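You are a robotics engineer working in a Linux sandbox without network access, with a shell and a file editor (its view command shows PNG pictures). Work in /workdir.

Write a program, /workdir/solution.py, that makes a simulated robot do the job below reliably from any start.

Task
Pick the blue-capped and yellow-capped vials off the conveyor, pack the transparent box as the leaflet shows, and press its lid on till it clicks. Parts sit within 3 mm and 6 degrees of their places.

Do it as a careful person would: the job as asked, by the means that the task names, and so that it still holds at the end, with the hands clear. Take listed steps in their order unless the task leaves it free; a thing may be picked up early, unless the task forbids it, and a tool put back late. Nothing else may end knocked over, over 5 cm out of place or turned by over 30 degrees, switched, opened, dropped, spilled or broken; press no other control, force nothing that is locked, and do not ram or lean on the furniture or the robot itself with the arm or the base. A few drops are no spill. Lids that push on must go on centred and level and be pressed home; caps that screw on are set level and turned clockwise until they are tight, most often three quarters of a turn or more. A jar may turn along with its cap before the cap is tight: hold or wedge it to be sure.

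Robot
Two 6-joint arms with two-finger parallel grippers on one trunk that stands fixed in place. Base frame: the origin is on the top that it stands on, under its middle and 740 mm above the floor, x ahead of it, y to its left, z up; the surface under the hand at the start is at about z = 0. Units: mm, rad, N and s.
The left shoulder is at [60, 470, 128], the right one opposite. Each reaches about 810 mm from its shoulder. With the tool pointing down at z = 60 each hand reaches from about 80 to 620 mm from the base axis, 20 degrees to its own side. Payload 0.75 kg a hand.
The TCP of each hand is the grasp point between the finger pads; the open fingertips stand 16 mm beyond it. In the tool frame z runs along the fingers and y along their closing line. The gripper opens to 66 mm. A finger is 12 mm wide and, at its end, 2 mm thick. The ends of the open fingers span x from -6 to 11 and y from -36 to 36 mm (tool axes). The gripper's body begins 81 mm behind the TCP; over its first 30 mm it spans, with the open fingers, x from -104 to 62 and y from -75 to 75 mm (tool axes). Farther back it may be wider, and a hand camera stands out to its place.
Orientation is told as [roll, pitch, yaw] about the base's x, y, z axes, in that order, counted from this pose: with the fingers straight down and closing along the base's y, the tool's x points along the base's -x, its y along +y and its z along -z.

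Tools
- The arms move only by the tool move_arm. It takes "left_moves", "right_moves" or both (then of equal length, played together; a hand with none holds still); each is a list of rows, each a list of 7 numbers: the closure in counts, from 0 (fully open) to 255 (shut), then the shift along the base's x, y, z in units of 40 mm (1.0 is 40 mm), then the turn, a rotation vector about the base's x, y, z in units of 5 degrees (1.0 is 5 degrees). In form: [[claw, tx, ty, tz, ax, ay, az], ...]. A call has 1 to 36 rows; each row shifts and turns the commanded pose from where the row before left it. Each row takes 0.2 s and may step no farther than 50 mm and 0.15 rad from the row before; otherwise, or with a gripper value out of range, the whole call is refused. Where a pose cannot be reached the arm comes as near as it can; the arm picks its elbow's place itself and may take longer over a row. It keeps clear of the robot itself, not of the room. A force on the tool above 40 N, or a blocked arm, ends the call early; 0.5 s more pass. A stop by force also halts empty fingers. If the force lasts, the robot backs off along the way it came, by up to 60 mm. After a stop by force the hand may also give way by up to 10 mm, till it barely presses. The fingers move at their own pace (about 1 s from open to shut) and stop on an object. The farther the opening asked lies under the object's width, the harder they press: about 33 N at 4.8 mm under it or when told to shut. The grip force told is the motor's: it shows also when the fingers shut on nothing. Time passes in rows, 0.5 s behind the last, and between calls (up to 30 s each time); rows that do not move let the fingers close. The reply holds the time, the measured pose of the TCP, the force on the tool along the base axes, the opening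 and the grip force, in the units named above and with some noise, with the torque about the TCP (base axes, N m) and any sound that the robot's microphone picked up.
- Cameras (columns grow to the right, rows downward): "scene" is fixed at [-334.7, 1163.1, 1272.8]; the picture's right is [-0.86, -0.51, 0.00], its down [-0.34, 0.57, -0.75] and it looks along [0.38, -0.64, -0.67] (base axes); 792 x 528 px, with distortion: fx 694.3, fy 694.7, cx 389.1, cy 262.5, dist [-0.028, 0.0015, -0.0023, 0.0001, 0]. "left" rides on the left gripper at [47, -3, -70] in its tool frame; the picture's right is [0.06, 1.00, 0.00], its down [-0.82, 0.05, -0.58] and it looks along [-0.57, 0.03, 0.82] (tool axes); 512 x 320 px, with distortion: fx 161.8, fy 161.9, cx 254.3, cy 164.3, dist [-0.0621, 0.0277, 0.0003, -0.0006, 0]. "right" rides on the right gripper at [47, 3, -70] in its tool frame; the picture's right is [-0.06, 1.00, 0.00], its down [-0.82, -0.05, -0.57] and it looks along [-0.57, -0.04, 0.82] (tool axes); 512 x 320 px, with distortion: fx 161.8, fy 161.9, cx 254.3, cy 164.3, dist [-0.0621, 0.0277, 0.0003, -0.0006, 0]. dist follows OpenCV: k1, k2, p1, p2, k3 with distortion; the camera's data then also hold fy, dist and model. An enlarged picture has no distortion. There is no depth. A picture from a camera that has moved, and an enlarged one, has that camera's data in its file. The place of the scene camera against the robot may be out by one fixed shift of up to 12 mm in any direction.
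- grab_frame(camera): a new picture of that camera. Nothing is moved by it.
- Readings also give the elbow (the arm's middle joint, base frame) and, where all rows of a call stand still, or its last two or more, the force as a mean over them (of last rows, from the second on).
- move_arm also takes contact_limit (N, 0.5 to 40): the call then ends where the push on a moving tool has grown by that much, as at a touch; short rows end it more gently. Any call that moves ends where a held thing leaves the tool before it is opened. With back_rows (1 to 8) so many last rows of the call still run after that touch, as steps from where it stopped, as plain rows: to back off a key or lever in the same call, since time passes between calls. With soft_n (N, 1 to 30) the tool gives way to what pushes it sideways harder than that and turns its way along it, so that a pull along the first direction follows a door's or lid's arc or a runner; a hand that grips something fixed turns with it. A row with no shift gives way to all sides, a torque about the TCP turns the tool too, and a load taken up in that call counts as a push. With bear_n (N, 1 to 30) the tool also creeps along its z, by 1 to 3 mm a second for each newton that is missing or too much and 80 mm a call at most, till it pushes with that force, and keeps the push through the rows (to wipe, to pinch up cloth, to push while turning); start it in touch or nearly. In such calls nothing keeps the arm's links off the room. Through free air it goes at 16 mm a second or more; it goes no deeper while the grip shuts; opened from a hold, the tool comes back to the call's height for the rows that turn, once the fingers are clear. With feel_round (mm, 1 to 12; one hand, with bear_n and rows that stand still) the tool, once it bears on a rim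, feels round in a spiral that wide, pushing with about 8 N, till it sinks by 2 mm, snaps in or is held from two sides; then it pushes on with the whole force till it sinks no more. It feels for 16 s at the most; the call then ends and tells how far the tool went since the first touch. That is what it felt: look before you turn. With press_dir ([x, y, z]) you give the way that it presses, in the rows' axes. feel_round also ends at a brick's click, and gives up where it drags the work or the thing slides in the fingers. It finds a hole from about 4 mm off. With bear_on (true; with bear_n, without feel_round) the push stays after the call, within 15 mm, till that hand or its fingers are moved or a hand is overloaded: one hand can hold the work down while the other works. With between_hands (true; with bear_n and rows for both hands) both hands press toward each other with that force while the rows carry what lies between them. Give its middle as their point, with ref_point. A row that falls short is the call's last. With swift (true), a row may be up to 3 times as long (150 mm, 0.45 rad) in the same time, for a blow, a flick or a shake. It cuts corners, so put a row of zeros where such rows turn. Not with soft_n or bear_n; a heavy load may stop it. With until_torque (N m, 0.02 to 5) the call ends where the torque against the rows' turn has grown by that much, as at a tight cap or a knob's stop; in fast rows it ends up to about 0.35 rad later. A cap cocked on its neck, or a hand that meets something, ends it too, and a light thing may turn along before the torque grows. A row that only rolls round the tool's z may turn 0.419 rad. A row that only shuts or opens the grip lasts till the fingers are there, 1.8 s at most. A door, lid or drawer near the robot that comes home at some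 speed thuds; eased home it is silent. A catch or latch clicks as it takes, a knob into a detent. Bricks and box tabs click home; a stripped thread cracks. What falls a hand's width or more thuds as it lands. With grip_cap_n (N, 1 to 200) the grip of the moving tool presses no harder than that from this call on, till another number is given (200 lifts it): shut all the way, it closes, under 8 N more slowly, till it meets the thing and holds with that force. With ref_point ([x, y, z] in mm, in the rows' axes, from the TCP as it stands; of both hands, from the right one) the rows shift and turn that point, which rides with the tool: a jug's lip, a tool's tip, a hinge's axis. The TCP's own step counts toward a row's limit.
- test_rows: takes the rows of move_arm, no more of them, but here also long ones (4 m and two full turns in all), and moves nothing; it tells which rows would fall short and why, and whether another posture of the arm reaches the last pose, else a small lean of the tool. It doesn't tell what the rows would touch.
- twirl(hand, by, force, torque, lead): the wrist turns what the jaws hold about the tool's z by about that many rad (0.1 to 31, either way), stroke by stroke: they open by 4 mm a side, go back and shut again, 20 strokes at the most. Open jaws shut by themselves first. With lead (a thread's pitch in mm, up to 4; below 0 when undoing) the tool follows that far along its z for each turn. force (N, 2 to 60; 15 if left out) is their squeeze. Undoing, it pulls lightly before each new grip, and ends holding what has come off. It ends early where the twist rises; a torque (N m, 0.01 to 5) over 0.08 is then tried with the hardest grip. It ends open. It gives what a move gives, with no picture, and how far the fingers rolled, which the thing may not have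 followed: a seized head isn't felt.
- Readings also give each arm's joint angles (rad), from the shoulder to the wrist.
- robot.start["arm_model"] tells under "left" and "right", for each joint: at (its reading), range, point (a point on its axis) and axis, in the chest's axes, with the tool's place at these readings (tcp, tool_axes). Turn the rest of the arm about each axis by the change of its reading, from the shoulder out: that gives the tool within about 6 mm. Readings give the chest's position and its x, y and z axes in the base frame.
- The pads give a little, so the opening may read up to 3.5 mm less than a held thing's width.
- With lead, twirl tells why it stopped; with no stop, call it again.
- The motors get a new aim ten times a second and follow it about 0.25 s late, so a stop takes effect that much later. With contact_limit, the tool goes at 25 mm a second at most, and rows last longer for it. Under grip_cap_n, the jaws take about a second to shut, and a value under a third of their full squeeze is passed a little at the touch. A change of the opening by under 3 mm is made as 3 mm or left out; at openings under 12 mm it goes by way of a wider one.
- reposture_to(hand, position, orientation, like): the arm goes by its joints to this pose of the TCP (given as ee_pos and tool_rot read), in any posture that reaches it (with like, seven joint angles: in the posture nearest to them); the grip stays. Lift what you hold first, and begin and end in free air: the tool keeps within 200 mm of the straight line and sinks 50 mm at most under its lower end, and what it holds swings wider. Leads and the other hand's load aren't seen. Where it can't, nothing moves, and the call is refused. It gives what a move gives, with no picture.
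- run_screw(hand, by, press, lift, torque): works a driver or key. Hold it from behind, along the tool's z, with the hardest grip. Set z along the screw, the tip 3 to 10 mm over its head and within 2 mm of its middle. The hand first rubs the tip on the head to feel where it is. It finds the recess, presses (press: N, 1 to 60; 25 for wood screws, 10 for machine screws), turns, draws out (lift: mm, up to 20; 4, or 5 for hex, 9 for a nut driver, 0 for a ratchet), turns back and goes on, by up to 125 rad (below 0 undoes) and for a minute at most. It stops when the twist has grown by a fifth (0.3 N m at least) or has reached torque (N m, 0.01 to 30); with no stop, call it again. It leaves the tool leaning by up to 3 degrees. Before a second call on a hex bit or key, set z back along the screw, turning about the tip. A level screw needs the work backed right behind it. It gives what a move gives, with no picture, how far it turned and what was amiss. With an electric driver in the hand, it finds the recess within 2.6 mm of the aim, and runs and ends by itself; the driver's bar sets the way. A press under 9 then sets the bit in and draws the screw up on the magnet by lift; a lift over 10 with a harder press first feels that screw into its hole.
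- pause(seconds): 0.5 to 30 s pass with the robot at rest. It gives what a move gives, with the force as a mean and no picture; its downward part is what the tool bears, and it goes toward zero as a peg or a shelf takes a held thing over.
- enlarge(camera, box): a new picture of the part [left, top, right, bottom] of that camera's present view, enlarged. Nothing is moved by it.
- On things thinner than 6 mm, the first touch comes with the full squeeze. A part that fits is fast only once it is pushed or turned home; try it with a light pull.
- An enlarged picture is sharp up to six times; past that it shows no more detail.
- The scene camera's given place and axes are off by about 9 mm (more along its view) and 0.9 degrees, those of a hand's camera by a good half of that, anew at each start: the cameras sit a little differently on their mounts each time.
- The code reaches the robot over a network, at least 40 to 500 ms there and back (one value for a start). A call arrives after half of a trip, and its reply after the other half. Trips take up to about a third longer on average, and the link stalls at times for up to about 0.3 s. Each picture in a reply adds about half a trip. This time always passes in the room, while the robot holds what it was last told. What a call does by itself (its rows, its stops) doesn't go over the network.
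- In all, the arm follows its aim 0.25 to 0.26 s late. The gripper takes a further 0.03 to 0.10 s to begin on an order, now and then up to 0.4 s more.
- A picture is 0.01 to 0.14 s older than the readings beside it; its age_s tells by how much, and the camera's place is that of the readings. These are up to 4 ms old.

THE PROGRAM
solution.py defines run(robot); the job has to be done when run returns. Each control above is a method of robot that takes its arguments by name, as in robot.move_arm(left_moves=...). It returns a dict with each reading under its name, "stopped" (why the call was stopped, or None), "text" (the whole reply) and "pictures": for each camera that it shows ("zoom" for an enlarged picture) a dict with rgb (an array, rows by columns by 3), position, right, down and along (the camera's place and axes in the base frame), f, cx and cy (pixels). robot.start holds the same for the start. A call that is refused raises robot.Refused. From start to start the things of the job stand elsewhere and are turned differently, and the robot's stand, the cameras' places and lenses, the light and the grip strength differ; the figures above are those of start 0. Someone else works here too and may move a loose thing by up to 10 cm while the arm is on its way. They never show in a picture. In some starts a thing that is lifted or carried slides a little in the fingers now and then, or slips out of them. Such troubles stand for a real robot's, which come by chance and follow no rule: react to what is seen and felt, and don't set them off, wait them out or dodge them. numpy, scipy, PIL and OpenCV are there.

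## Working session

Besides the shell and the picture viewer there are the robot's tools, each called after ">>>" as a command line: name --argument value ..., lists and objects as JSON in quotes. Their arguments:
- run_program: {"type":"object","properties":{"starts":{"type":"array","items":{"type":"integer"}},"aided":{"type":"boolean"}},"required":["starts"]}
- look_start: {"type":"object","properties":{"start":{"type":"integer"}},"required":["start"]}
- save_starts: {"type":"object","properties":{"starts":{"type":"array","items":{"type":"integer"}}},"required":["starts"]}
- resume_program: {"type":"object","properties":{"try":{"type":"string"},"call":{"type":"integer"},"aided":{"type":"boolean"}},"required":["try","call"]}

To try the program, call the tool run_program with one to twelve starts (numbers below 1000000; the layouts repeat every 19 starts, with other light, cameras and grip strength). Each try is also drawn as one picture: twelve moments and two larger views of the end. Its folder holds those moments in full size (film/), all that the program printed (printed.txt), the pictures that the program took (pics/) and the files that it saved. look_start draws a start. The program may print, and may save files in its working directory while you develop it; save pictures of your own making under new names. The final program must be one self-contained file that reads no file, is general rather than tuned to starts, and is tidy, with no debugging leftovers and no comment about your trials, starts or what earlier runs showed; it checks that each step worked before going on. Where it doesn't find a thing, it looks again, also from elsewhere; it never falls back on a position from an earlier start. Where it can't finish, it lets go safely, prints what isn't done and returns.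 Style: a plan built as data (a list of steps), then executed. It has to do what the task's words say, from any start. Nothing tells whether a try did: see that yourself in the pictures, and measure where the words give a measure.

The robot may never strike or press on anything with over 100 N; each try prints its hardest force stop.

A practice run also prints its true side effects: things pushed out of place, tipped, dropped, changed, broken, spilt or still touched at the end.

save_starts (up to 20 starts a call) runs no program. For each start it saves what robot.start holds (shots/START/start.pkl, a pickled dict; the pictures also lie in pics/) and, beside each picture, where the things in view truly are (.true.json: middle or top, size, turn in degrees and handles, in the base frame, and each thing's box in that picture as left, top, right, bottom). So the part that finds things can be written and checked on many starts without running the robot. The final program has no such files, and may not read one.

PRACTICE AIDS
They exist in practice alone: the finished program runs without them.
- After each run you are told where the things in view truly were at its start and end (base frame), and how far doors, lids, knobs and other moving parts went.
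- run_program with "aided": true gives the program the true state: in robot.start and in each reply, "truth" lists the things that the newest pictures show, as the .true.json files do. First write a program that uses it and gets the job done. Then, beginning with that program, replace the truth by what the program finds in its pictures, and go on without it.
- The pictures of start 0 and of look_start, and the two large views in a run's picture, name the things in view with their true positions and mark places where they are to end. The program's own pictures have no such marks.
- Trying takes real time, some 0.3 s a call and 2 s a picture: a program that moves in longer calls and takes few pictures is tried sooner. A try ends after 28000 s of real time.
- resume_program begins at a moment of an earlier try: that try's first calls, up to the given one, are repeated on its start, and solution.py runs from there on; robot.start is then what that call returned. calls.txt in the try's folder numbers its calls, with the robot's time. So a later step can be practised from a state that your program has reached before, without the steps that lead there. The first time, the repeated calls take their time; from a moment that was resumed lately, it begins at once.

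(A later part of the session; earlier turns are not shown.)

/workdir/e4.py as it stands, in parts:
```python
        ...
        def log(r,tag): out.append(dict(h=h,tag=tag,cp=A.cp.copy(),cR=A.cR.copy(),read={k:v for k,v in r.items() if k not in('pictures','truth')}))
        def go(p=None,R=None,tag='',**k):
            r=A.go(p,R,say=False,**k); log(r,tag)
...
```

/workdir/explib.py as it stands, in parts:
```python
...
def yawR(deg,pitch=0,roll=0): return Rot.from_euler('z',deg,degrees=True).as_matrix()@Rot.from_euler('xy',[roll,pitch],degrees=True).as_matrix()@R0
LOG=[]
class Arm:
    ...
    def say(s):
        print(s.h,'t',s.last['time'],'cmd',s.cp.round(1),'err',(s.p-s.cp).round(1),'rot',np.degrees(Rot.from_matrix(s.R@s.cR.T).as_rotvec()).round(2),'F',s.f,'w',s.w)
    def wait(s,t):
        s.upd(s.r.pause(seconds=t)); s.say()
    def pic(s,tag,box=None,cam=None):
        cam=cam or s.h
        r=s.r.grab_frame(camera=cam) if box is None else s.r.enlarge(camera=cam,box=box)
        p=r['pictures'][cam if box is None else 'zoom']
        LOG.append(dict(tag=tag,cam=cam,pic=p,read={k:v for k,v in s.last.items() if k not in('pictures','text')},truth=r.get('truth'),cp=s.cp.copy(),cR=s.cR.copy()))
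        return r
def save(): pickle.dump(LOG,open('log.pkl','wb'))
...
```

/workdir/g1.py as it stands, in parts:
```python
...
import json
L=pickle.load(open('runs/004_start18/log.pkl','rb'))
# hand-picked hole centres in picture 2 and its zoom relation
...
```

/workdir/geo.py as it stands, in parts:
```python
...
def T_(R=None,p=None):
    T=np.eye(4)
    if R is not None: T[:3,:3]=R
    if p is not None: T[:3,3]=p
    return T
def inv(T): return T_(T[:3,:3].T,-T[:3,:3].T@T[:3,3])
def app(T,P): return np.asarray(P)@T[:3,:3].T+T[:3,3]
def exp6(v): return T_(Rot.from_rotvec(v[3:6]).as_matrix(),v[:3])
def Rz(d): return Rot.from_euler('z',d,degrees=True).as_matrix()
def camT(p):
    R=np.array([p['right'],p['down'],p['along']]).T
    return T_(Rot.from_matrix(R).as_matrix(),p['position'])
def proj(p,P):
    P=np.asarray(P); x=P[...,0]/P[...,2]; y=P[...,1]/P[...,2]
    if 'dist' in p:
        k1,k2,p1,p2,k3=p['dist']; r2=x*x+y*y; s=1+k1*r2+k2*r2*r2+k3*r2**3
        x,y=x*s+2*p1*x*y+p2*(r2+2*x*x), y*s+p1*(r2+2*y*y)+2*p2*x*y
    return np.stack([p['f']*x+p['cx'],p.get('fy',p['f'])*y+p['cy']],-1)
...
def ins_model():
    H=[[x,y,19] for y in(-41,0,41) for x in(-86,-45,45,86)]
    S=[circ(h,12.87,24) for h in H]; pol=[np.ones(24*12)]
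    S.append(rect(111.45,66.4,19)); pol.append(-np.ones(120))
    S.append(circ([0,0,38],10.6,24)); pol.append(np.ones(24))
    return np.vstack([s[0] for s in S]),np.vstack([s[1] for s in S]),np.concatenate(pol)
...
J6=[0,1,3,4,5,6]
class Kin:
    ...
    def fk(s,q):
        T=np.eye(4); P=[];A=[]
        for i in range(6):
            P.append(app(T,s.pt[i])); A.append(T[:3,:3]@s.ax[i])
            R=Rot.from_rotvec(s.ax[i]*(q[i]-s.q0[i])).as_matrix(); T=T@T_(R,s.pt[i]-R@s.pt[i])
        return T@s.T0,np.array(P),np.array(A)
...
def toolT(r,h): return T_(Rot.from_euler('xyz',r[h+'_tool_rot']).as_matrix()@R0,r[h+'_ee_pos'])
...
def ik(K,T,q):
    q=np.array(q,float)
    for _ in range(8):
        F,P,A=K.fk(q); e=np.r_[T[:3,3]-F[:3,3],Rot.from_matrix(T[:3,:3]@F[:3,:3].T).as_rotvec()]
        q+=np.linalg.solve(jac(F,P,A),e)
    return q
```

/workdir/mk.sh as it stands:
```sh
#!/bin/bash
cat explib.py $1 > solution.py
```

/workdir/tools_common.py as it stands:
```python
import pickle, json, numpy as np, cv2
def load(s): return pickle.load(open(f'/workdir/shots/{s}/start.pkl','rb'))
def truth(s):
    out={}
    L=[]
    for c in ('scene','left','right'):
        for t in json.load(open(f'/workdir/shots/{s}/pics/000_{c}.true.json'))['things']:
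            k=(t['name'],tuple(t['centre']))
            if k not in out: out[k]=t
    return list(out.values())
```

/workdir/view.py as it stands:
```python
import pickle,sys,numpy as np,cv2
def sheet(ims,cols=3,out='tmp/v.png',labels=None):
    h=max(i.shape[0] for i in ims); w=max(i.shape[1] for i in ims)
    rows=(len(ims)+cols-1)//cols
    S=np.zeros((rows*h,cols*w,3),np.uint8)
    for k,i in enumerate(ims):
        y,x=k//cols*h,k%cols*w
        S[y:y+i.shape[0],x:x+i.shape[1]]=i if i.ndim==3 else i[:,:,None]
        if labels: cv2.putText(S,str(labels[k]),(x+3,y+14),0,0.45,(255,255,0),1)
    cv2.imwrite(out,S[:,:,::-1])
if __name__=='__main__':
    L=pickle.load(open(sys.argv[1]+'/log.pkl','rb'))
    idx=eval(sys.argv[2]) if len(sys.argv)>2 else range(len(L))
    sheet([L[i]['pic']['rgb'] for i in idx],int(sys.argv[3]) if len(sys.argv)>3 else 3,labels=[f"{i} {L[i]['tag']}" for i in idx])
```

```bash
cd /workdir; cat > cal18.py <<'E'
from geo import *
from tools_common import load
np.set_printoptions(linewidth=200,suppress=True,precision=2)
class Cal:
    def __init__(s,start,h,dq=np.zeros(6),cam=np.zeros(6)):
        st=load(start); s.K=Kin(st,h); s.h=h; s.X=inv(toolT(st,h))@camT(st['pictures'][h]); s.dq=dq; s.cam=cam
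    def q(s,l): return ik(s.K,camT(l['pic'])@inv(s.X),np.array(l['read'][s.h+'_joint angles'])[J6])
    def camera(s,l): return s.K.fk(s.q(l)+s.dq)[0]@s.X@exp6(s.cam)
def solve(run,start,h):
    L=pickle.load(open(f'tmp/{run}.pkl','rb')); O=[l for l in L if l['cam']==h and l['n']>180]; c=Cal(start,h); Q=[c.q(l) for l in O]
    def res(x,full=False):
        out=[]
        for l,q in zip(O,Q):
            W=l['W']@T_(Rz(x[14]),[x[12],x[13],0]) if l['tag']=='ins' else l['W']
            E=inv(inv(c.K.fk(q+x[:6])[0]@c.X@exp6(x[6:12]))@W)@l['T']
            out.append(np.r_[E[:3,3],np.degrees(Rot.from_matrix(E[:3,:3]).as_rotvec())*3])
        if full: return np.array(out)
        return np.r_[np.ravel(out),x[:6]/0.03*.3,x[6:9]/5*.3,x[9:12]/.005*.3,x[12:15]/.6*.3]
    x=least_squares(res,np.zeros(15),loss='soft_l1',x_scale='jac').x
    c.dq=x[:6]; c.cam=x[6:12]; e=res(x,True); e[:,3:]/=3
    print(h,np.degrees(c.dq),c.cam[:3],np.degrees(c.cam[3:]),x[12:],'rms',np.sqrt((e**2).mean(0)),'X',c.X[:3,3]); return c
if __name__=='__main__':
    import cal18
    C={(s,h):cal18.solve(f'006_start{s}',s,h) for s in (18,0) for h in('left','right')}
    pickle.dump(C,open('tmp/cal.pkl','wb'))
E
python3 cal18.py
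cat > g6.py <<'E'
from cal18 import *
from view import sheet
C=pickle.load(open('tmp/cal.pkl','rb'))
A=pickle.load(open('runs/004_start18/log.pkl','rb')); B=pickle.load(open('runs/005_start18/log.pkl','rb'))
def elev(l,origin,ex,ez,W=40,H=60,z0=-5,s=12):
    # resample picture on a plane
    Cw=C[18,l['cam']].camera(l); a,b=np.meshgrid(np.arange(-W/2,W/2,1/s),np.arange(H+z0,z0,-1/s))
    P=np.array(origin)+a[...,None]*ex+b[...,None]*np.array(ez); u=proj(l['pic'],app(inv(Cw),P)).astype(np.float32)
    im=cv2.remap(l['pic']['rgb'],u[...,0],u[...,1],cv2.INTER_CUBIC)
    for z in range(int(np.ceil(z0/5)*5),H+z0,5):
        y=int((H+z0-z)*s); cv2.line(im,(0,y),(25,y),(255,0,0)); cv2.putText(im,str(z),(26,y+4),0,0.4,(255,0,0))
    for x in range(-W//2,W//2,5):
        X=int((x+W/2)*s); cv2.line(im,(X,0),(X,15),(255,0,0)); cv2.putText(im,str(x),(X-6,28),0,0.4,(255,0,0))
    return im
if __name__=='__main__':
  ims=[]
  for l,o in ((B[10],[434,-207,50]),(B[8],[297,-186,0])):
    Cw=C[18,l['cam']].camera(l); d=np.array(o)-Cw[:3,3]; print(Cw[:3,3],d); d[2]=0; d/=np.linalg.norm(d); ex=np.array([d[1],-d[0],0])
    ims.append(elev(l,o,ex,[0,0,1]))
  ims.append(elev(A[14],[429,33-30,98],np.array([1,0,0]),[0,1,0]))
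  sheet(ims,3)
E
python3 g6.py
```

```text
left [ 0.81  0.43 -0.73 -1.15 -0.58 -0.77] [-0.68 -1.72  7.01] [-0.6  -0.08 -0.03] [0.46 2.24 0.09] rms [0.36 0.26 0.45 0.16 0.15 0.06] X [ 46.59  -1.76 -70.39]
right [-1.82 -0.41 -0.03  3.36  1.75  1.21] [-1.79  1.95 -9.23] [-1.01  0.51  0.4 ] [0. 0. 0.] rms [0.29 0.31 0.26 0.15 0.13 0.07] X [ 46.98   3.51 -69.01]
left [-0.91  0.19 -0.36  2.83 -0.17 -0.09] [ 0.99  2.31 -7.72] [-0.31 -0.08 -0.06] [-1.15 -0.47  0.14] rms [0.35 0.22 0.35 0.17 0.19 0.06] X [ 47.79  -2.14 -70.48]
right [-0.93  0.3  -0.4   1.84  1.64 -3.61] [ 1.26  0.3  -0.6 ] [-0.26  0.3   0.09] [0. 0. 0.] rms [0.27 0.16 0.14 0.11 0.08 0.04] X [ 47.28   3.07 -68.91]
[ 283.43 -198.99  125.69] [150.57  -8.01 -75.69]
[ 145.95 -172.09   96.8 ] [151.05 -13.91 -96.8 ]
```

View /workdir/tmp/v.png

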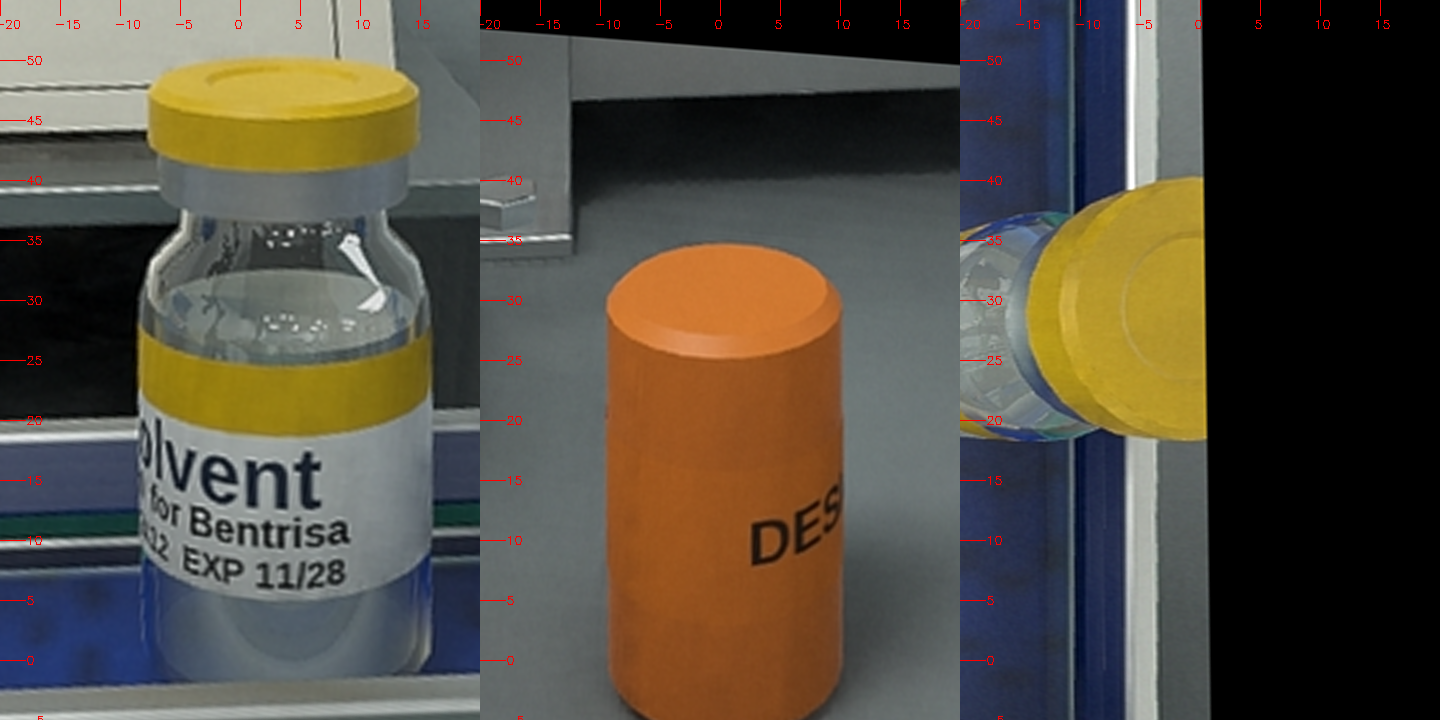

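```bash
cd /workdir; cat > e5.py <<'E'
def camT(p):
    return np.array([p['right'],p['down'],p['along']]),np.array(p['position'])
def zoom(A,tag,P,half,cam=None,ref=None):
    p=ref
    M,c=camT(p); v=M@(np.array(P)-c); u=v[:2]/v[2]*p['f']+[p['cx'],p['cy']]
    H,W=p['rgb'].shape[:2]; hh=half*H/W
    x=np.clip(u[0],half,W-half); y=np.clip(u[1],hh,H-hh)
    A.pic(tag,[int(x-half),int(y-hh),int(x+half),int(y+hh)],cam)
def run(robot):
    L=Arm(robot,'left'); R=Arm(robot,'right')
    L.go([250,350,250],yawR(0))
    # lid at 267,-340 yaw 151
    R.go([275,-345,150],yawR(61),still=3)
    R.pic('lid'); ref=LOG[-1]['pic']; R.pic('lidz',[126,0,386,162])
    R.go([275,-345,70],yawR(61),still=3)
    R.pic('lid'); ref=LOG[-1]['pic']; R.pic('lidz',[126,0,386,162]);R.pic('lidz',[196,60,316,135])
    R.go([267,-340,33],yawR(-29),still=3)
    R.go([267,-340,33]-R.p+R.cp,still=3)
    R.pic('pre')
    R.go(g=255,still=5); R.say()
    R.pic('held')
    R.go([267,-340,150],still=5)
    R.pic('held'); R.pic('heldz',[126,0,386,162])
    R.go([260,-150,215],yawR(90),still=5)
    L.go([250,90,215],yawR(-90,-45),still=5)
    L.pic('side'); ref=LOG[-1]['pic']
    zoom(L,'side',[260,-34,190],110,ref=ref)
    zoom(L,'side',[190,-34,190],45,ref=ref)
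    zoom(L,'side',[260,-150,215],45,ref=ref)
    L.go([250,90,160],yawR(-90,-55),still=5)
    L.pic('side'); ref=LOG[-1]['pic']
    zoom(L,'side',[190,-34,190],45,ref=ref)
    zoom(L,'side',[260,-150,215],55,ref=ref)
    for i in range(2): print(L.pic('x',None,'scene')['text'])
    save()
E
./mk.sh e5.py
```

```text
(no output)
```

>>> run_program --starts '[18]' --aided true

```text
start 18: the program ran to its end; ended at 39 s after 28 calls; force stops 0; side effects: sv lid is still touched; picture: runs/009_start18/film.png
truly, at the start (base frame, mm): vial insert middle [127.0, 235.0, 19.0], turned -65.0 degrees; blue-capped sample vial middle [435.0, 325.0, 74.0], turned -102.0 degrees; blue-capped sample vial middle [436.0, 265.0, 74.0], turned -87.0 degrees; yellow-capped solvent vial middle [421.0, 383.0, 74.0], turned -111.0 degrees; blue-capped sample vial middle [432.0, 152.0, 74.0], turned -117.0 degrees; blue-capped sample vial middle [421.0, 82.0, 74.0], turned 57.0 degrees; yellow-capped solvent vial middle [429.0, 33.0, 74.0], turned -91.0 degrees; blue-capped sample vial middle [426.0, -26.0, 74.0], turned -84.0 degrees; blue-capped sample vial middle [434.0, -146.0, 74.0], turned -117.0 degrees; yellow-capped solvent vial middle [434.0, -207.0, 74.0], turned -138.0 degrees; blue-capped sample vial middle [428.0, -278.0, 74.0], turned -89.0 degrees; blue-capped sample vial middle [427.0, -325.0, 74.0], turned -108.0 degrees; yellow-capped solvent vial middle [428.0, -387.0, 74.0], turned -125.0 degrees; desiccant canister middle [297.0, -186.0, 16.0], turned 4.0 degrees; transparent lid middle [267.0, -340.0, 16.0], turned 151.0 degrees; red-capped sample vial middle [434.0, -84.0, 74.0], turned -134.0 degrees
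truly, at the end (base frame, mm): vial insert middle [127.0, 235.0, 19.0], turned -65.0 degrees; blue-capped sample vial middle [435.0, 325.0, 74.0], turned -102.0 degrees; blue-capped sample vial middle [436.0, 265.0, 74.0], turned -87.0 degrees; yellow-capped solvent vial middle [421.0, 383.0, 74.0], turned -111.0 degrees; blue-capped sample vial middle [432.0, 152.0, 74.0], turned -117.0 degrees; blue-capped sample vial middle [421.0, 82.0, 74.0], turned 57.0 degrees; yellow-capped solvent vial middle [429.0, 33.0, 74.0], turned -91.0 degrees; blue-capped sample vial middle [426.0, -26.0, 74.0], turned -84.0 degrees; blue-capped sample vial middle [434.0, -146.0, 74.0], turned -117.0 degrees; yellow-capped solvent vial middle [434.0, -207.0, 74.0], turned -138.0 degrees; blue-capped sample vial middle [428.0, -278.0, 74.0], turned -89.0 degrees; blue-capped sample vial middle [427.0, -325.0, 74.0], turned -108.0 degrees; yellow-capped solvent vial middle [428.0, -387.0, 74.0], turned -125.0 degrees; desiccant canister middle [297.0, -186.0, 16.0], turned 4.0 degrees; transparent lid middle [257.0, -154.0, 203.0], turned -93.0 degrees; large transparent box middle [275.0, -25.0, 31.0], turned -90.0 degrees
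left t 2.1 cmd [250. 350. 250.] err [ 2.2 -2.3  2.8] rot [-0.29  0.11  0.11] F [ 5.8 -4.3  4.6] w 66.0
right t 5.3 cmd [ 275. -345.  150.] err [-0.8 -0.1  3.1] rot [ 0.17  1.61 -0.1 ] F [7.4 3.7 2.8] w 66.0
right t 8.2 cmd [ 275. -345.   70.] err [-1.  -1.   8.6] rot [ 0.81  0.4  -0.32] F [0.7 0.5 4.8] w 66.0
right t 13.7 cmd [ 267. -340.   33.] err [-0.7 -0.2 10. ] rot [ 0.63 -0.87  0.01] F [0.  0.6 4.7] w 66.0
right t 15.2 cmd [ 267.7 -339.8   23. ] err [-1.1 -0.1  9.8] rot [ 0.63 -0.87  0.01] F [ 1.9 -0.2  6.1] w 66.0
right t 18.4 cmd [ 267.7 -339.8   23. ] err [-1.4 -0.4  9.4] rot [ 0.56 -0.89  0.53] F [1.1 0.5 6.8] w 13.5
right t 18.4 cmd [ 267.7 -339.8   23. ] err [-1.4 -0.4  9.4] rot [ 0.56 -0.89  0.53] F [1.1 0.5 6.8] w 13.5
right t 21.6 cmd [ 267. -340.  150.] err [-3.8 -1.7 -1.3] rot [-0.59  0.59  0.12] F [ 3.   0.6 -5.2] w 13.2
right t 27.9 cmd [ 260. -150.  215.] err [-1.4 -0.9  2.9] rot [-0.11  1.32 -0.51] F [-4.7 -9.3 -6. ] w 13.2
left t 32.7 cmd [250.  90. 215.] err [-1.9  4.9  1.9] rot [ 0.07  1.22 -0.31] F [-5.3  6.4 -2.1] w 66.0
left t 36.5 cmd [250.  90. 160.] err [-2.2  0.8  7.7] rot [-0.69  0.52 -0.99] F [ 0.9 -0.3  4.3] w 66.0
taken
taken
```

```bash
cd /workdir; python3 view.py runs/009_start18 "[1,3,4,6,7,8,9,10,11,12,14,15]"
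```

```text
(no output)
```

View /workdir/tmp/v.png

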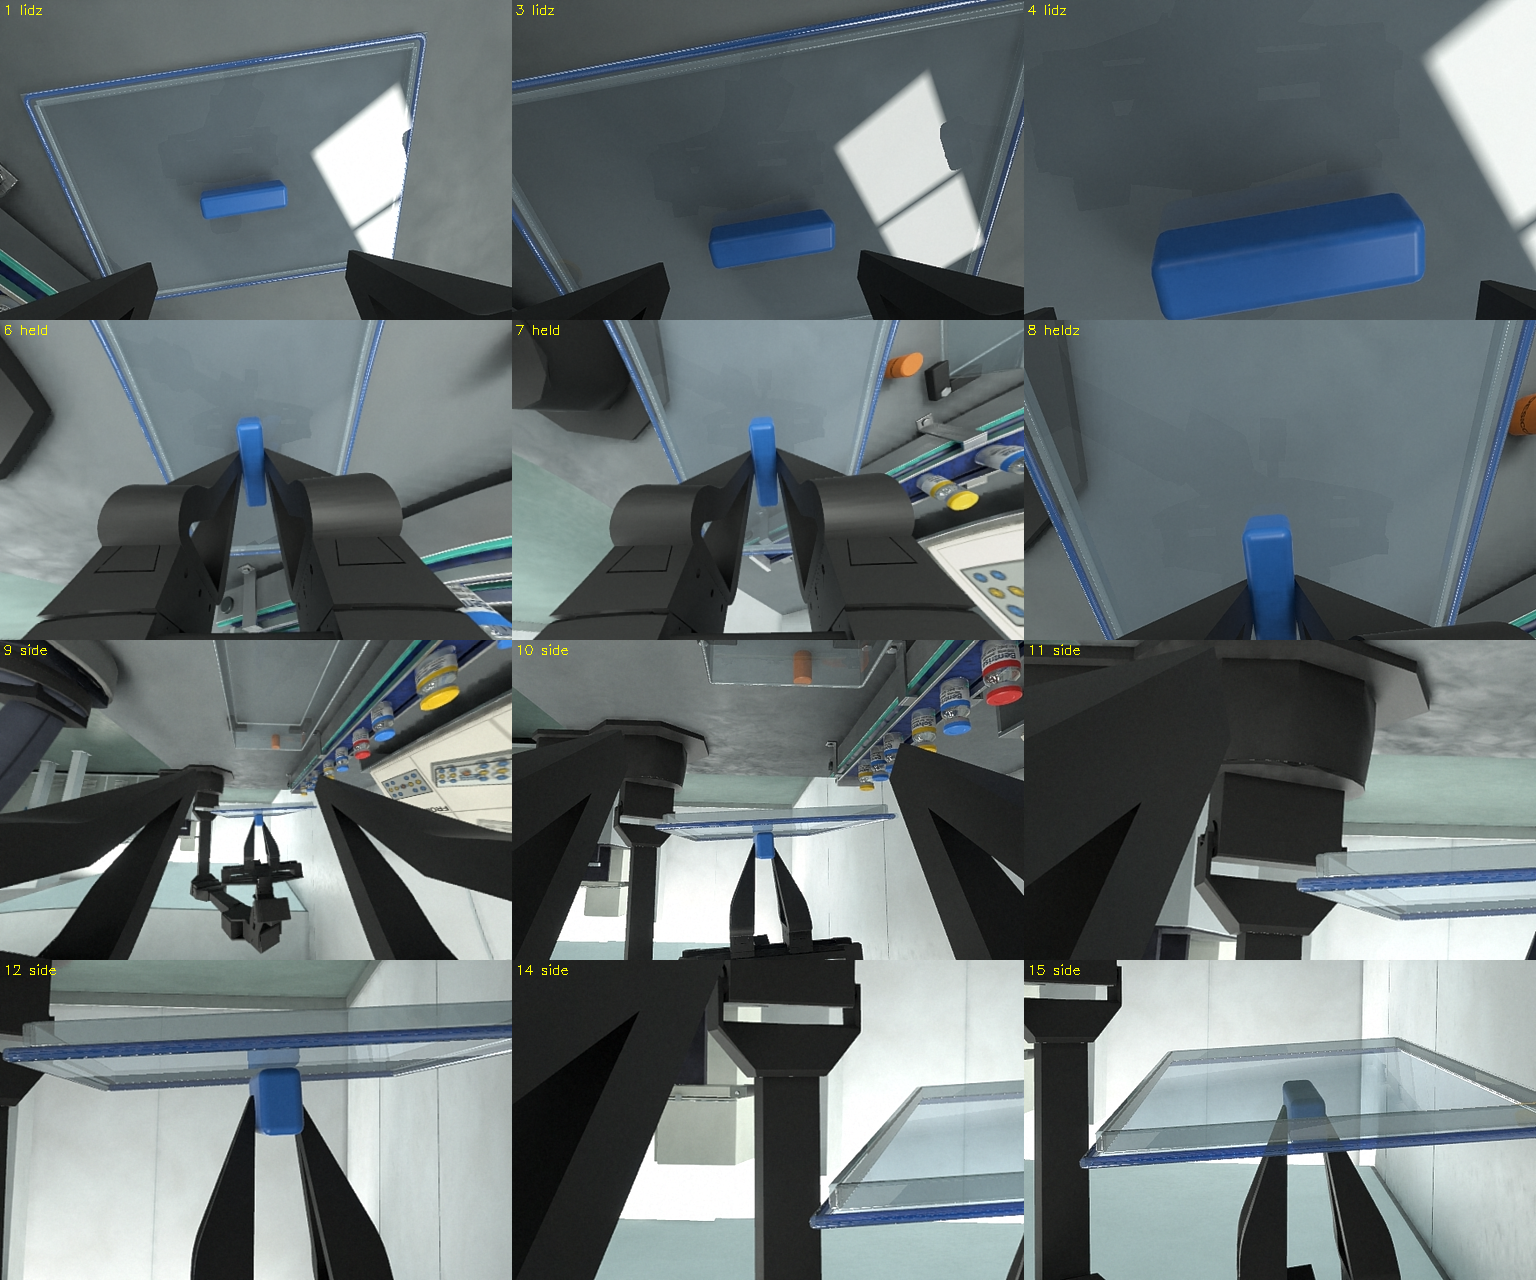

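```bash
cd /workdir; cat > e6.py <<'E'
def camT(p):
    return np.array([p['right'],p['down'],p['along']]),np.array(p['position'])
def run(robot):
    L=Arm(robot,'left'); R=Arm(robot,'right')
    for A in (L,R): A.pic('tips',[166,105,346,217])
    R.go([250,-90,250],yawR(0),g=160,still=5)
    L.go([250,60,230],yawR(-90,-50),still=5)
    for y in (0,90):
        R.go(R=yawR(y),still=5); L.wait(0.5)
        L.pic('fing',[166,170,346,282]); L.pic('fing')
    R.go([250,-350,250],yawR(0))
    L.go([200,200,200],yawR(0)); L.go([130,235,130],yawR(0),still=3)
    W=lambda v:(L.cp+np.cross(np.radians(v),[0,0,-200]),Rot.from_rotvec(np.radians(v)).as_matrix()@L.cR)
    for v in ([.4,0,0],[0,.4,0]):
        for s in [1]*4+[-1]*8+[1]*4:
            L.go(*W(np.array(v)*s),still=1,say=False); L.pic('bl',[96,0,416,200])
    for s in [1]*3+[-1]*6+[1]*3:
        L.go(R=Rot.from_euler('z',s*.5,degrees=True).as_matrix()@L.cR,still=1,say=False); L.pic('bl',[96,0,416,200])
    L.go([300,230,260],yawR(-30,-20),still=4); L.pic('leaf')
    L.go([420,330,150],yawR(-75,-30),still=4); L.pic('leaf')
    L.go([300,50,260],yawR(0,-20),still=4); L.pic('leaf')
    save()
E
./mk.sh e6.py
```

```text
(no output)
```

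>>> run_program --starts '[18]'

```text
start 18: the program ran to its end; ended at 111 s after 109 calls; force stops 0; side effects: none; picture: runs/010_start18/film.png
truly, at the start (base frame, mm): vial insert middle [127.0, 235.0, 19.0], turned -65.0 degrees; blue-capped sample vial middle [435.0, 325.0, 74.0], turned -102.0 degrees; blue-capped sample vial middle [436.0, 265.0, 74.0], turned -87.0 degrees; yellow-capped solvent vial middle [421.0, 383.0, 74.0], turned -111.0 degrees; blue-capped sample vial middle [432.0, 152.0, 74.0], turned -117.0 degrees; blue-capped sample vial middle [421.0, 82.0, 74.0], turned 57.0 degrees; yellow-capped solvent vial middle [429.0, 33.0, 74.0], turned -91.0 degrees; blue-capped sample vial middle [426.0, -26.0, 74.0], turned -84.0 degrees; blue-capped sample vial middle [434.0, -146.0, 74.0], turned -117.0 degrees; yellow-capped solvent vial middle [434.0, -207.0, 74.0], turned -138.0 degrees; blue-capped sample vial middle [428.0, -278.0, 74.0], turned -89.0 degrees; blue-capped sample vial middle [427.0, -325.0, 74.0], turned -108.0 degrees; yellow-capped solvent vial middle [428.0, -387.0, 74.0], turned -125.0 degrees; desiccant canister middle [297.0, -186.0, 16.0], turned 4.0 degrees; transparent lid middle [267.0, -340.0, 16.0], turned 151.0 degrees; red-capped sample vial middle [434.0, -84.0, 74.0], turned -134.0 degrees
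truly, at the end (base frame, mm): vial insert middle [127.0, 235.0, 19.0], turned -65.0 degrees; blue-capped sample vial middle [435.0, 325.0, 74.0], turned -102.0 degrees; blue-capped sample vial middle [436.0, 265.0, 74.0], turned -87.0 degrees; yellow-capped solvent vial middle [421.0, 383.0, 74.0], turned -111.0 degrees; blue-capped sample vial middle [432.0, 152.0, 74.0], turned -117.0 degrees; blue-capped sample vial middle [421.0, 82.0, 74.0], turned 57.0 degrees; yellow-capped solvent vial middle [429.0, 33.0, 74.0], turned -91.0 degrees; blue-capped sample vial middle [426.0, -26.0, 74.0], turned -84.0 degrees; blue-capped sample vial middle [434.0, -146.0, 74.0], turned -117.0 degrees; yellow-capped solvent vial middle [434.0, -207.0, 74.0], turned -138.0 degrees; blue-capped sample vial middle [428.0, -278.0, 74.0], turned -89.0 degrees; blue-capped sample vial middle [427.0, -325.0, 74.0], turned -108.0 degrees; yellow-capped solvent vial middle [428.0, -387.0, 74.0], turned -125.0 degrees; desiccant canister middle [297.0, -186.0, 16.0], turned 4.0 degrees; transparent lid middle [267.0, -340.0, 16.0], turned 151.0 degrees; large transparent box middle [275.0, -25.0, 31.0], turned -90.0 degrees
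right t 3.2 cmd [250. -90. 250.] err [ 2.2  3.2 -7.9] rot [-1.32  0.4   0.  ] F [ 7.  13.1  5.8] w 24.5
left t 8.0 cmd [250.  60. 230.] err [-1.5  2.   5.1] rot [-0.48  0.44 -0.71] F [-0.1 -0.5  4.8] w 66.0
right t 10.0 cmd [250. -90. 250.] err [ 1.3  2.6 -7.4] rot [-1.2   0.4   0.12] F [3.7 8.1 4.1] w 24.5
left t 11.3 cmd [250.  60. 230.] err [-1.3  2.   4. ] rot [-0.42  0.51 -0.63] F [-0.7  0.6  3.7] w 66.0
right t 16.8 cmd [250. -90. 250.] err [-0.7  0.8 -4.3] rot [-0.92  1.78 -0.12] F [-3.1 -3.  -5.7] w 24.5
left t 18.1 cmd [250.  60. 230.] err [-1.2  2.1  2.7] rot [-0.25  0.66 -0.57] F [-1.9  1.6  1.3] w 66.0
right t 22.4 cmd [ 250. -350.  250.] err [1.9 0.9 3.5] rot [0.29 0.12 0.4 ] F [6.2 5.6 4.3] w 24.5
left t 26.2 cmd [200. 200. 200.] err [-0.8  3.5  3.8] rot [-0.46 -0.86 -0.29] F [-5.   7.5 -5.3] w 66.0
left t 28.4 cmd [130. 235. 130.] err [-0.4  1.9  1.7] rot [ 0.52 -0.4   0.  ] F [ 3.3 -9.1  2.3] w 66.0
left t 102.8 cmd [300. 230. 260.] err [-2.7  4.4  1.5] rot [-0.36  0.35 -0.26] F [-4.6  4.1 -2. ] w 66.0
left t 106.3 cmd [420. 330. 150.] err [-4.7  1.5  1.6] rot [-0.46  0.95 -0.37] F [-8.9 -0.9 -2.3] w 66.0
left t 110.5 cmd [300.  50. 260.] err [-2.6  1.8  0. ] rot [-0.11 -0.28 -0.61] F [-4.7 14.2 -7.9] w 66.0
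```

```bash
cd /workdir; cat > g7.py <<'E'
from cal18 import *
from view import sheet
C=pickle.load(open('tmp/cal.pkl','rb'))
L=pickle.load(open('runs/010_start18/log.pkl','rb'))
cl,cr=C[18,'left'],C[18,'right']
ims=[]
for l,ax in ((L[2],0),(L[4],1)):
    r=l['read']; Tr=cr.K.fk(ik(cr.K,toolT(r,'right'),np.array(r['right_joint angles'])[J6])+cr.dq)[0]
    M=inv(cl.camera(l))@Tr; s=5; print(inv(M)[:3,3])
    a,b=np.meshgrid(np.arange(-60,60,1/s),np.arange(-90,30,1/s)); P=np.zeros(a.shape+(3,)); P[...,ax]=a; P[...,2]=b
    if ax==0: P[...,1]=14
    u=proj(l['pic'],app(M,P)).astype(np.float32); im=cv2.remap(l['pic']['rgb'],u[...,0],u[...,1],cv2.INTER_CUBIC); im=(255*(im/255.)**.6).astype(np.uint8)
    for z in range(-90,30,10): cv2.line(im,(0,(z+90)*s),(600,(z+90)*s),(255,120,120)); cv2.putText(im,str(z),(2,(z+90)*s),0,0.4,(255,0,0))
    for x in range(-60,60,10): cv2.line(im,((x+60)*s,0),((x+60)*s,600),(255,120,120)); cv2.putText(im,str(x),((x+60)*s,590),0,0.4,(255,0,0))
    ims.append(im)
sheet(ims+[L[3]['pic']['rgb']]+[l['pic']['rgb'] for l in L[-3:]],3)
M=ins_model(); W=T_(Rz(-65),[127.5,237.2,0]); prev=None
for l in L:
    if l['tag']!='bl': continue
    Cw=cl.camera(l); T,n,m=fit(l['pic'],inv(Cw)@W,M,[6,3,2]); E=W@inv(T)@inv(Cw); q=cl.q(l)
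    tip=app(Cw@inv(cl.X),[0,0,45])
    print(n,'tip err',app(E,tip)-tip,'rot',np.degrees(Rot.from_matrix(E[:3,:3]).as_rotvec()),'dq',np.degrees(q-(q if prev is None else prev))); prev=q
E
python3 g7.py
```

```text
[ 11.93 229.98   1.92]
[-231.8    10.01    8.19]
388 tip err [-1.58  1.74  0.01] rot [-0.15  0.15 -0.09] dq [0. 0. 0. 0. 0. 0.]
381 tip err [-1.76  1.57  0.16] rot [-0.12  0.15 -0.08] dq [ 0.02 -0.04  0.06 -0.21  0.47  0.12]
385 tip err [-1.82  1.54  0.14] rot [-0.13  0.15 -0.08] dq [-0.01 -0.08  0.09 -0.01  0.02 -0.01]
378 tip err [-1.8   1.94  0.13] rot [-0.13  0.1  -0.1 ] dq [ 0.07  0.04 -0.01 -0.18  0.33  0.2 ]
377 tip err [-1.65  1.95  0.14] rot [-0.12  0.17 -0.11] dq [ 0.06 -0.03  0.02 -0.01  0.03  0.07]
378 tip err [-1.65  1.91  0.2 ] rot [-0.13  0.15 -0.1 ] dq [ 0.01 -0.03  0.04  0.   -0.16  0.03]
383 tip err [-1.81  1.63  0.02] rot [-0.13  0.15 -0.09] dq [ 0.02 -0.09  0.06  0.03 -0.59  0.01]
384 tip err [-1.75  1.71  0.03] rot [-0.13  0.17 -0.09] dq [ 0.02 -0.02  0.01  0.01 -0.02  0.02]
385 tip err [-1.76  1.75  0.19] rot [-0.15  0.15 -0.09] dq [-0.32 -0.01  0.    0.55 -0.54 -0.48]
389 tip err [-1.76  1.77 -0.07] rot [-0.12  0.14 -0.09] dq [ 0.16 -0.03 -0.04 -0.   -0.17  0.19]
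388 tip err [-1.67  1.86  0.03] rot [-0.13  0.12 -0.11] dq [ 0.01  0.   -0.01  0.03 -0.46  0.02]
390 tip err [-1.87  1.61  0.06] rot [-0.14  0.11 -0.11] dq [ 0.16 -0.03 -0.    0.   -0.29  0.18]
391 tip err [-1.92  1.53  0.09] rot [-0.14  0.12 -0.1 ] dq [-0.02 -0.02 -0.   -0.   -0.02 -0.02]
389 tip err [-1.74  1.73  0.27] rot [-0.15  0.15 -0.08] dq [-0.18  0.03 -0.01  0.03  0.35 -0.19]
387 tip err [-1.87  1.67  0.14] rot [-0.13  0.13 -0.09] dq [-0.22 -0.05  0.01  0.    0.11 -0.24]
384 tip err [-1.8   1.6   0.01] rot [-0.14  0.1  -0.09] dq [ 0.06 -0.04  0.02 -0.2   0.37 -0.04]
387 tip err [-1.83  1.61  0.05] rot [-0.14  0.13 -0.11] dq [ 0.13  0.01 -0.    0.2   0.42  0.09]
390 tip err [-1.53  1.6   0.09] rot [-0.14  0.17 -0.09] dq [ 0.22 -0.05  0.04  0.41 -0.    0.13]
390 tip err [-1.7   1.76  0.14] rot [-0.15  0.15 -0.09] dq [-0.05  0.03 -0.03  0.26  0.01 -0.05]
396 tip err [-1.68  1.69  0.06] rot [-0.14  0.12 -0.09] dq [-0.06 -0.04  0.01  0.71  0.12 -0.3 ]
391 tip err [-1.69  1.88  0.05] rot [-0.15  0.17 -0.09] dq [-0.03  0.02 -0.03 -0.22  0.03  0.03]
390 tip err [-1.73  1.65  0.  ] rot [-0.1   0.18 -0.07] dq [-0.22 -0.05  0.02 -0.02  0.02 -0.18]
390 tip err [-1.57  1.66 -0.02] rot [-0.15  0.16 -0.1 ] dq [ 0.03 -0.03  0.04 -0.51 -0.11  0.23]
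387 tip err [-1.89  1.58  0.14] rot [-0.15  0.12 -0.1 ] dq [-0.07 -0.    0.04 -0.56 -0.08 -0.27]
382 tip err [-1.59  1.82  0.11] rot [-0.14  0.12 -0.1 ] dq [ 0.2  -0.   -0.02 -0.53 -0.12  0.41]
380 tip err [-1.64  1.7   0.18] rot [-0.12  0.14 -0.1 ] dq [ 0.07 -0.04  0.06 -0.51 -0.15  0.31]
379 tip err [-1.65  1.72  0.18] rot [-0.13  0.14 -0.1 ] dq [-0.04 -0.01  0.   -0.01 -0.02 -0.  ]
374 tip err [-1.88  1.77 -0.01] rot [-0.12  0.11 -0.1 ] dq [-0.08 -0.01 -0.05 -0.52 -0.07  0.04]
374 tip err [-1.83  1.73 -0.1 ] rot [-0.12  0.13 -0.11] dq [ 0.   -0.03 -0.   -0.01 -0.    0.03]
375 tip err [-1.83  1.8  -0.07] rot [-0.1   0.12 -0.1 ] dq [ 0.01  0.02 -0.03  0.25  0.   -0.05]
379 tip err [-1.95  1.48  0.09] rot [-0.12  0.14 -0.1 ] dq [-0.06 -0.05  0.08  0.27 -0.02 -0.06]
384 tip err [-1.61  1.49  0.06] rot [-0.16  0.15 -0.1 ] dq [-0.01 -0.02  0.01  0.71  0.13 -0.22]
385 tip err [-1.61  1.52  0.04] rot [-0.15  0.16 -0.09] dq [-0.   -0.01 -0.01  0.    0.02  0.  ]
387 tip err [-1.57  1.86  0.13] rot [-0.14  0.14 -0.09] dq [ 0.24  0.06 -0.06 -0.01  0.29  1.05]
387 tip err [-1.89  1.61  0.06] rot [-0.14  0.15 -0.11] dq [-0.06 -0.04  0.   -0.08 -0.    0.43]
388 tip err [-1.56  2.    0.19] rot [-0.14  0.14 -0.09] dq [-0.15  0.05 -0.03  0.22 -0.05 -0.75]
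386 tip err [-1.9   1.87  0.07] rot [-0.15  0.16 -0.1 ] dq [ 0.04 -0.02 -0.01 -0.04  0.01 -0.21]
387 tip err [-1.74  1.76  0.04] rot [-0.15  0.14 -0.1 ] dq [ 0.03 -0.04  0.03 -0.04 -0.01 -0.17]
387 tip err [-1.89  1.74  0.01] rot [-0.13  0.14 -0.1 ] dq [ 0.01 -0.03  0.02 -0.04 -0.04 -0.79]
386 tip err [-1.76  1.91 -0.03] rot [-0.13  0.18 -0.07] dq [ 0.04  0.04 -0.04  0.18  0.01 -0.57]
385 tip err [-1.77  1.71 -0.13] rot [-0.15  0.13 -0.07] dq [-0.02 -0.05  0.02 -0.03  0.02 -0.25]
383 tip err [-1.85  1.64  0.37] rot [-0.12  0.14 -0.09] dq [-0.03  0.01  0.1  -0.04 -0.29 -0.02]
385 tip err [-1.79  1.73  0.09] rot [-0.14  0.16 -0.09] dq [ 0.33 -0.01 -0.05 -0.25  0.06  0.93]
387 tip err [-1.84  1.8   0.06] rot [-0.13  0.14 -0.1 ] dq [-0.19  0.   -0.05  0.06  0.17 -0.02]
```

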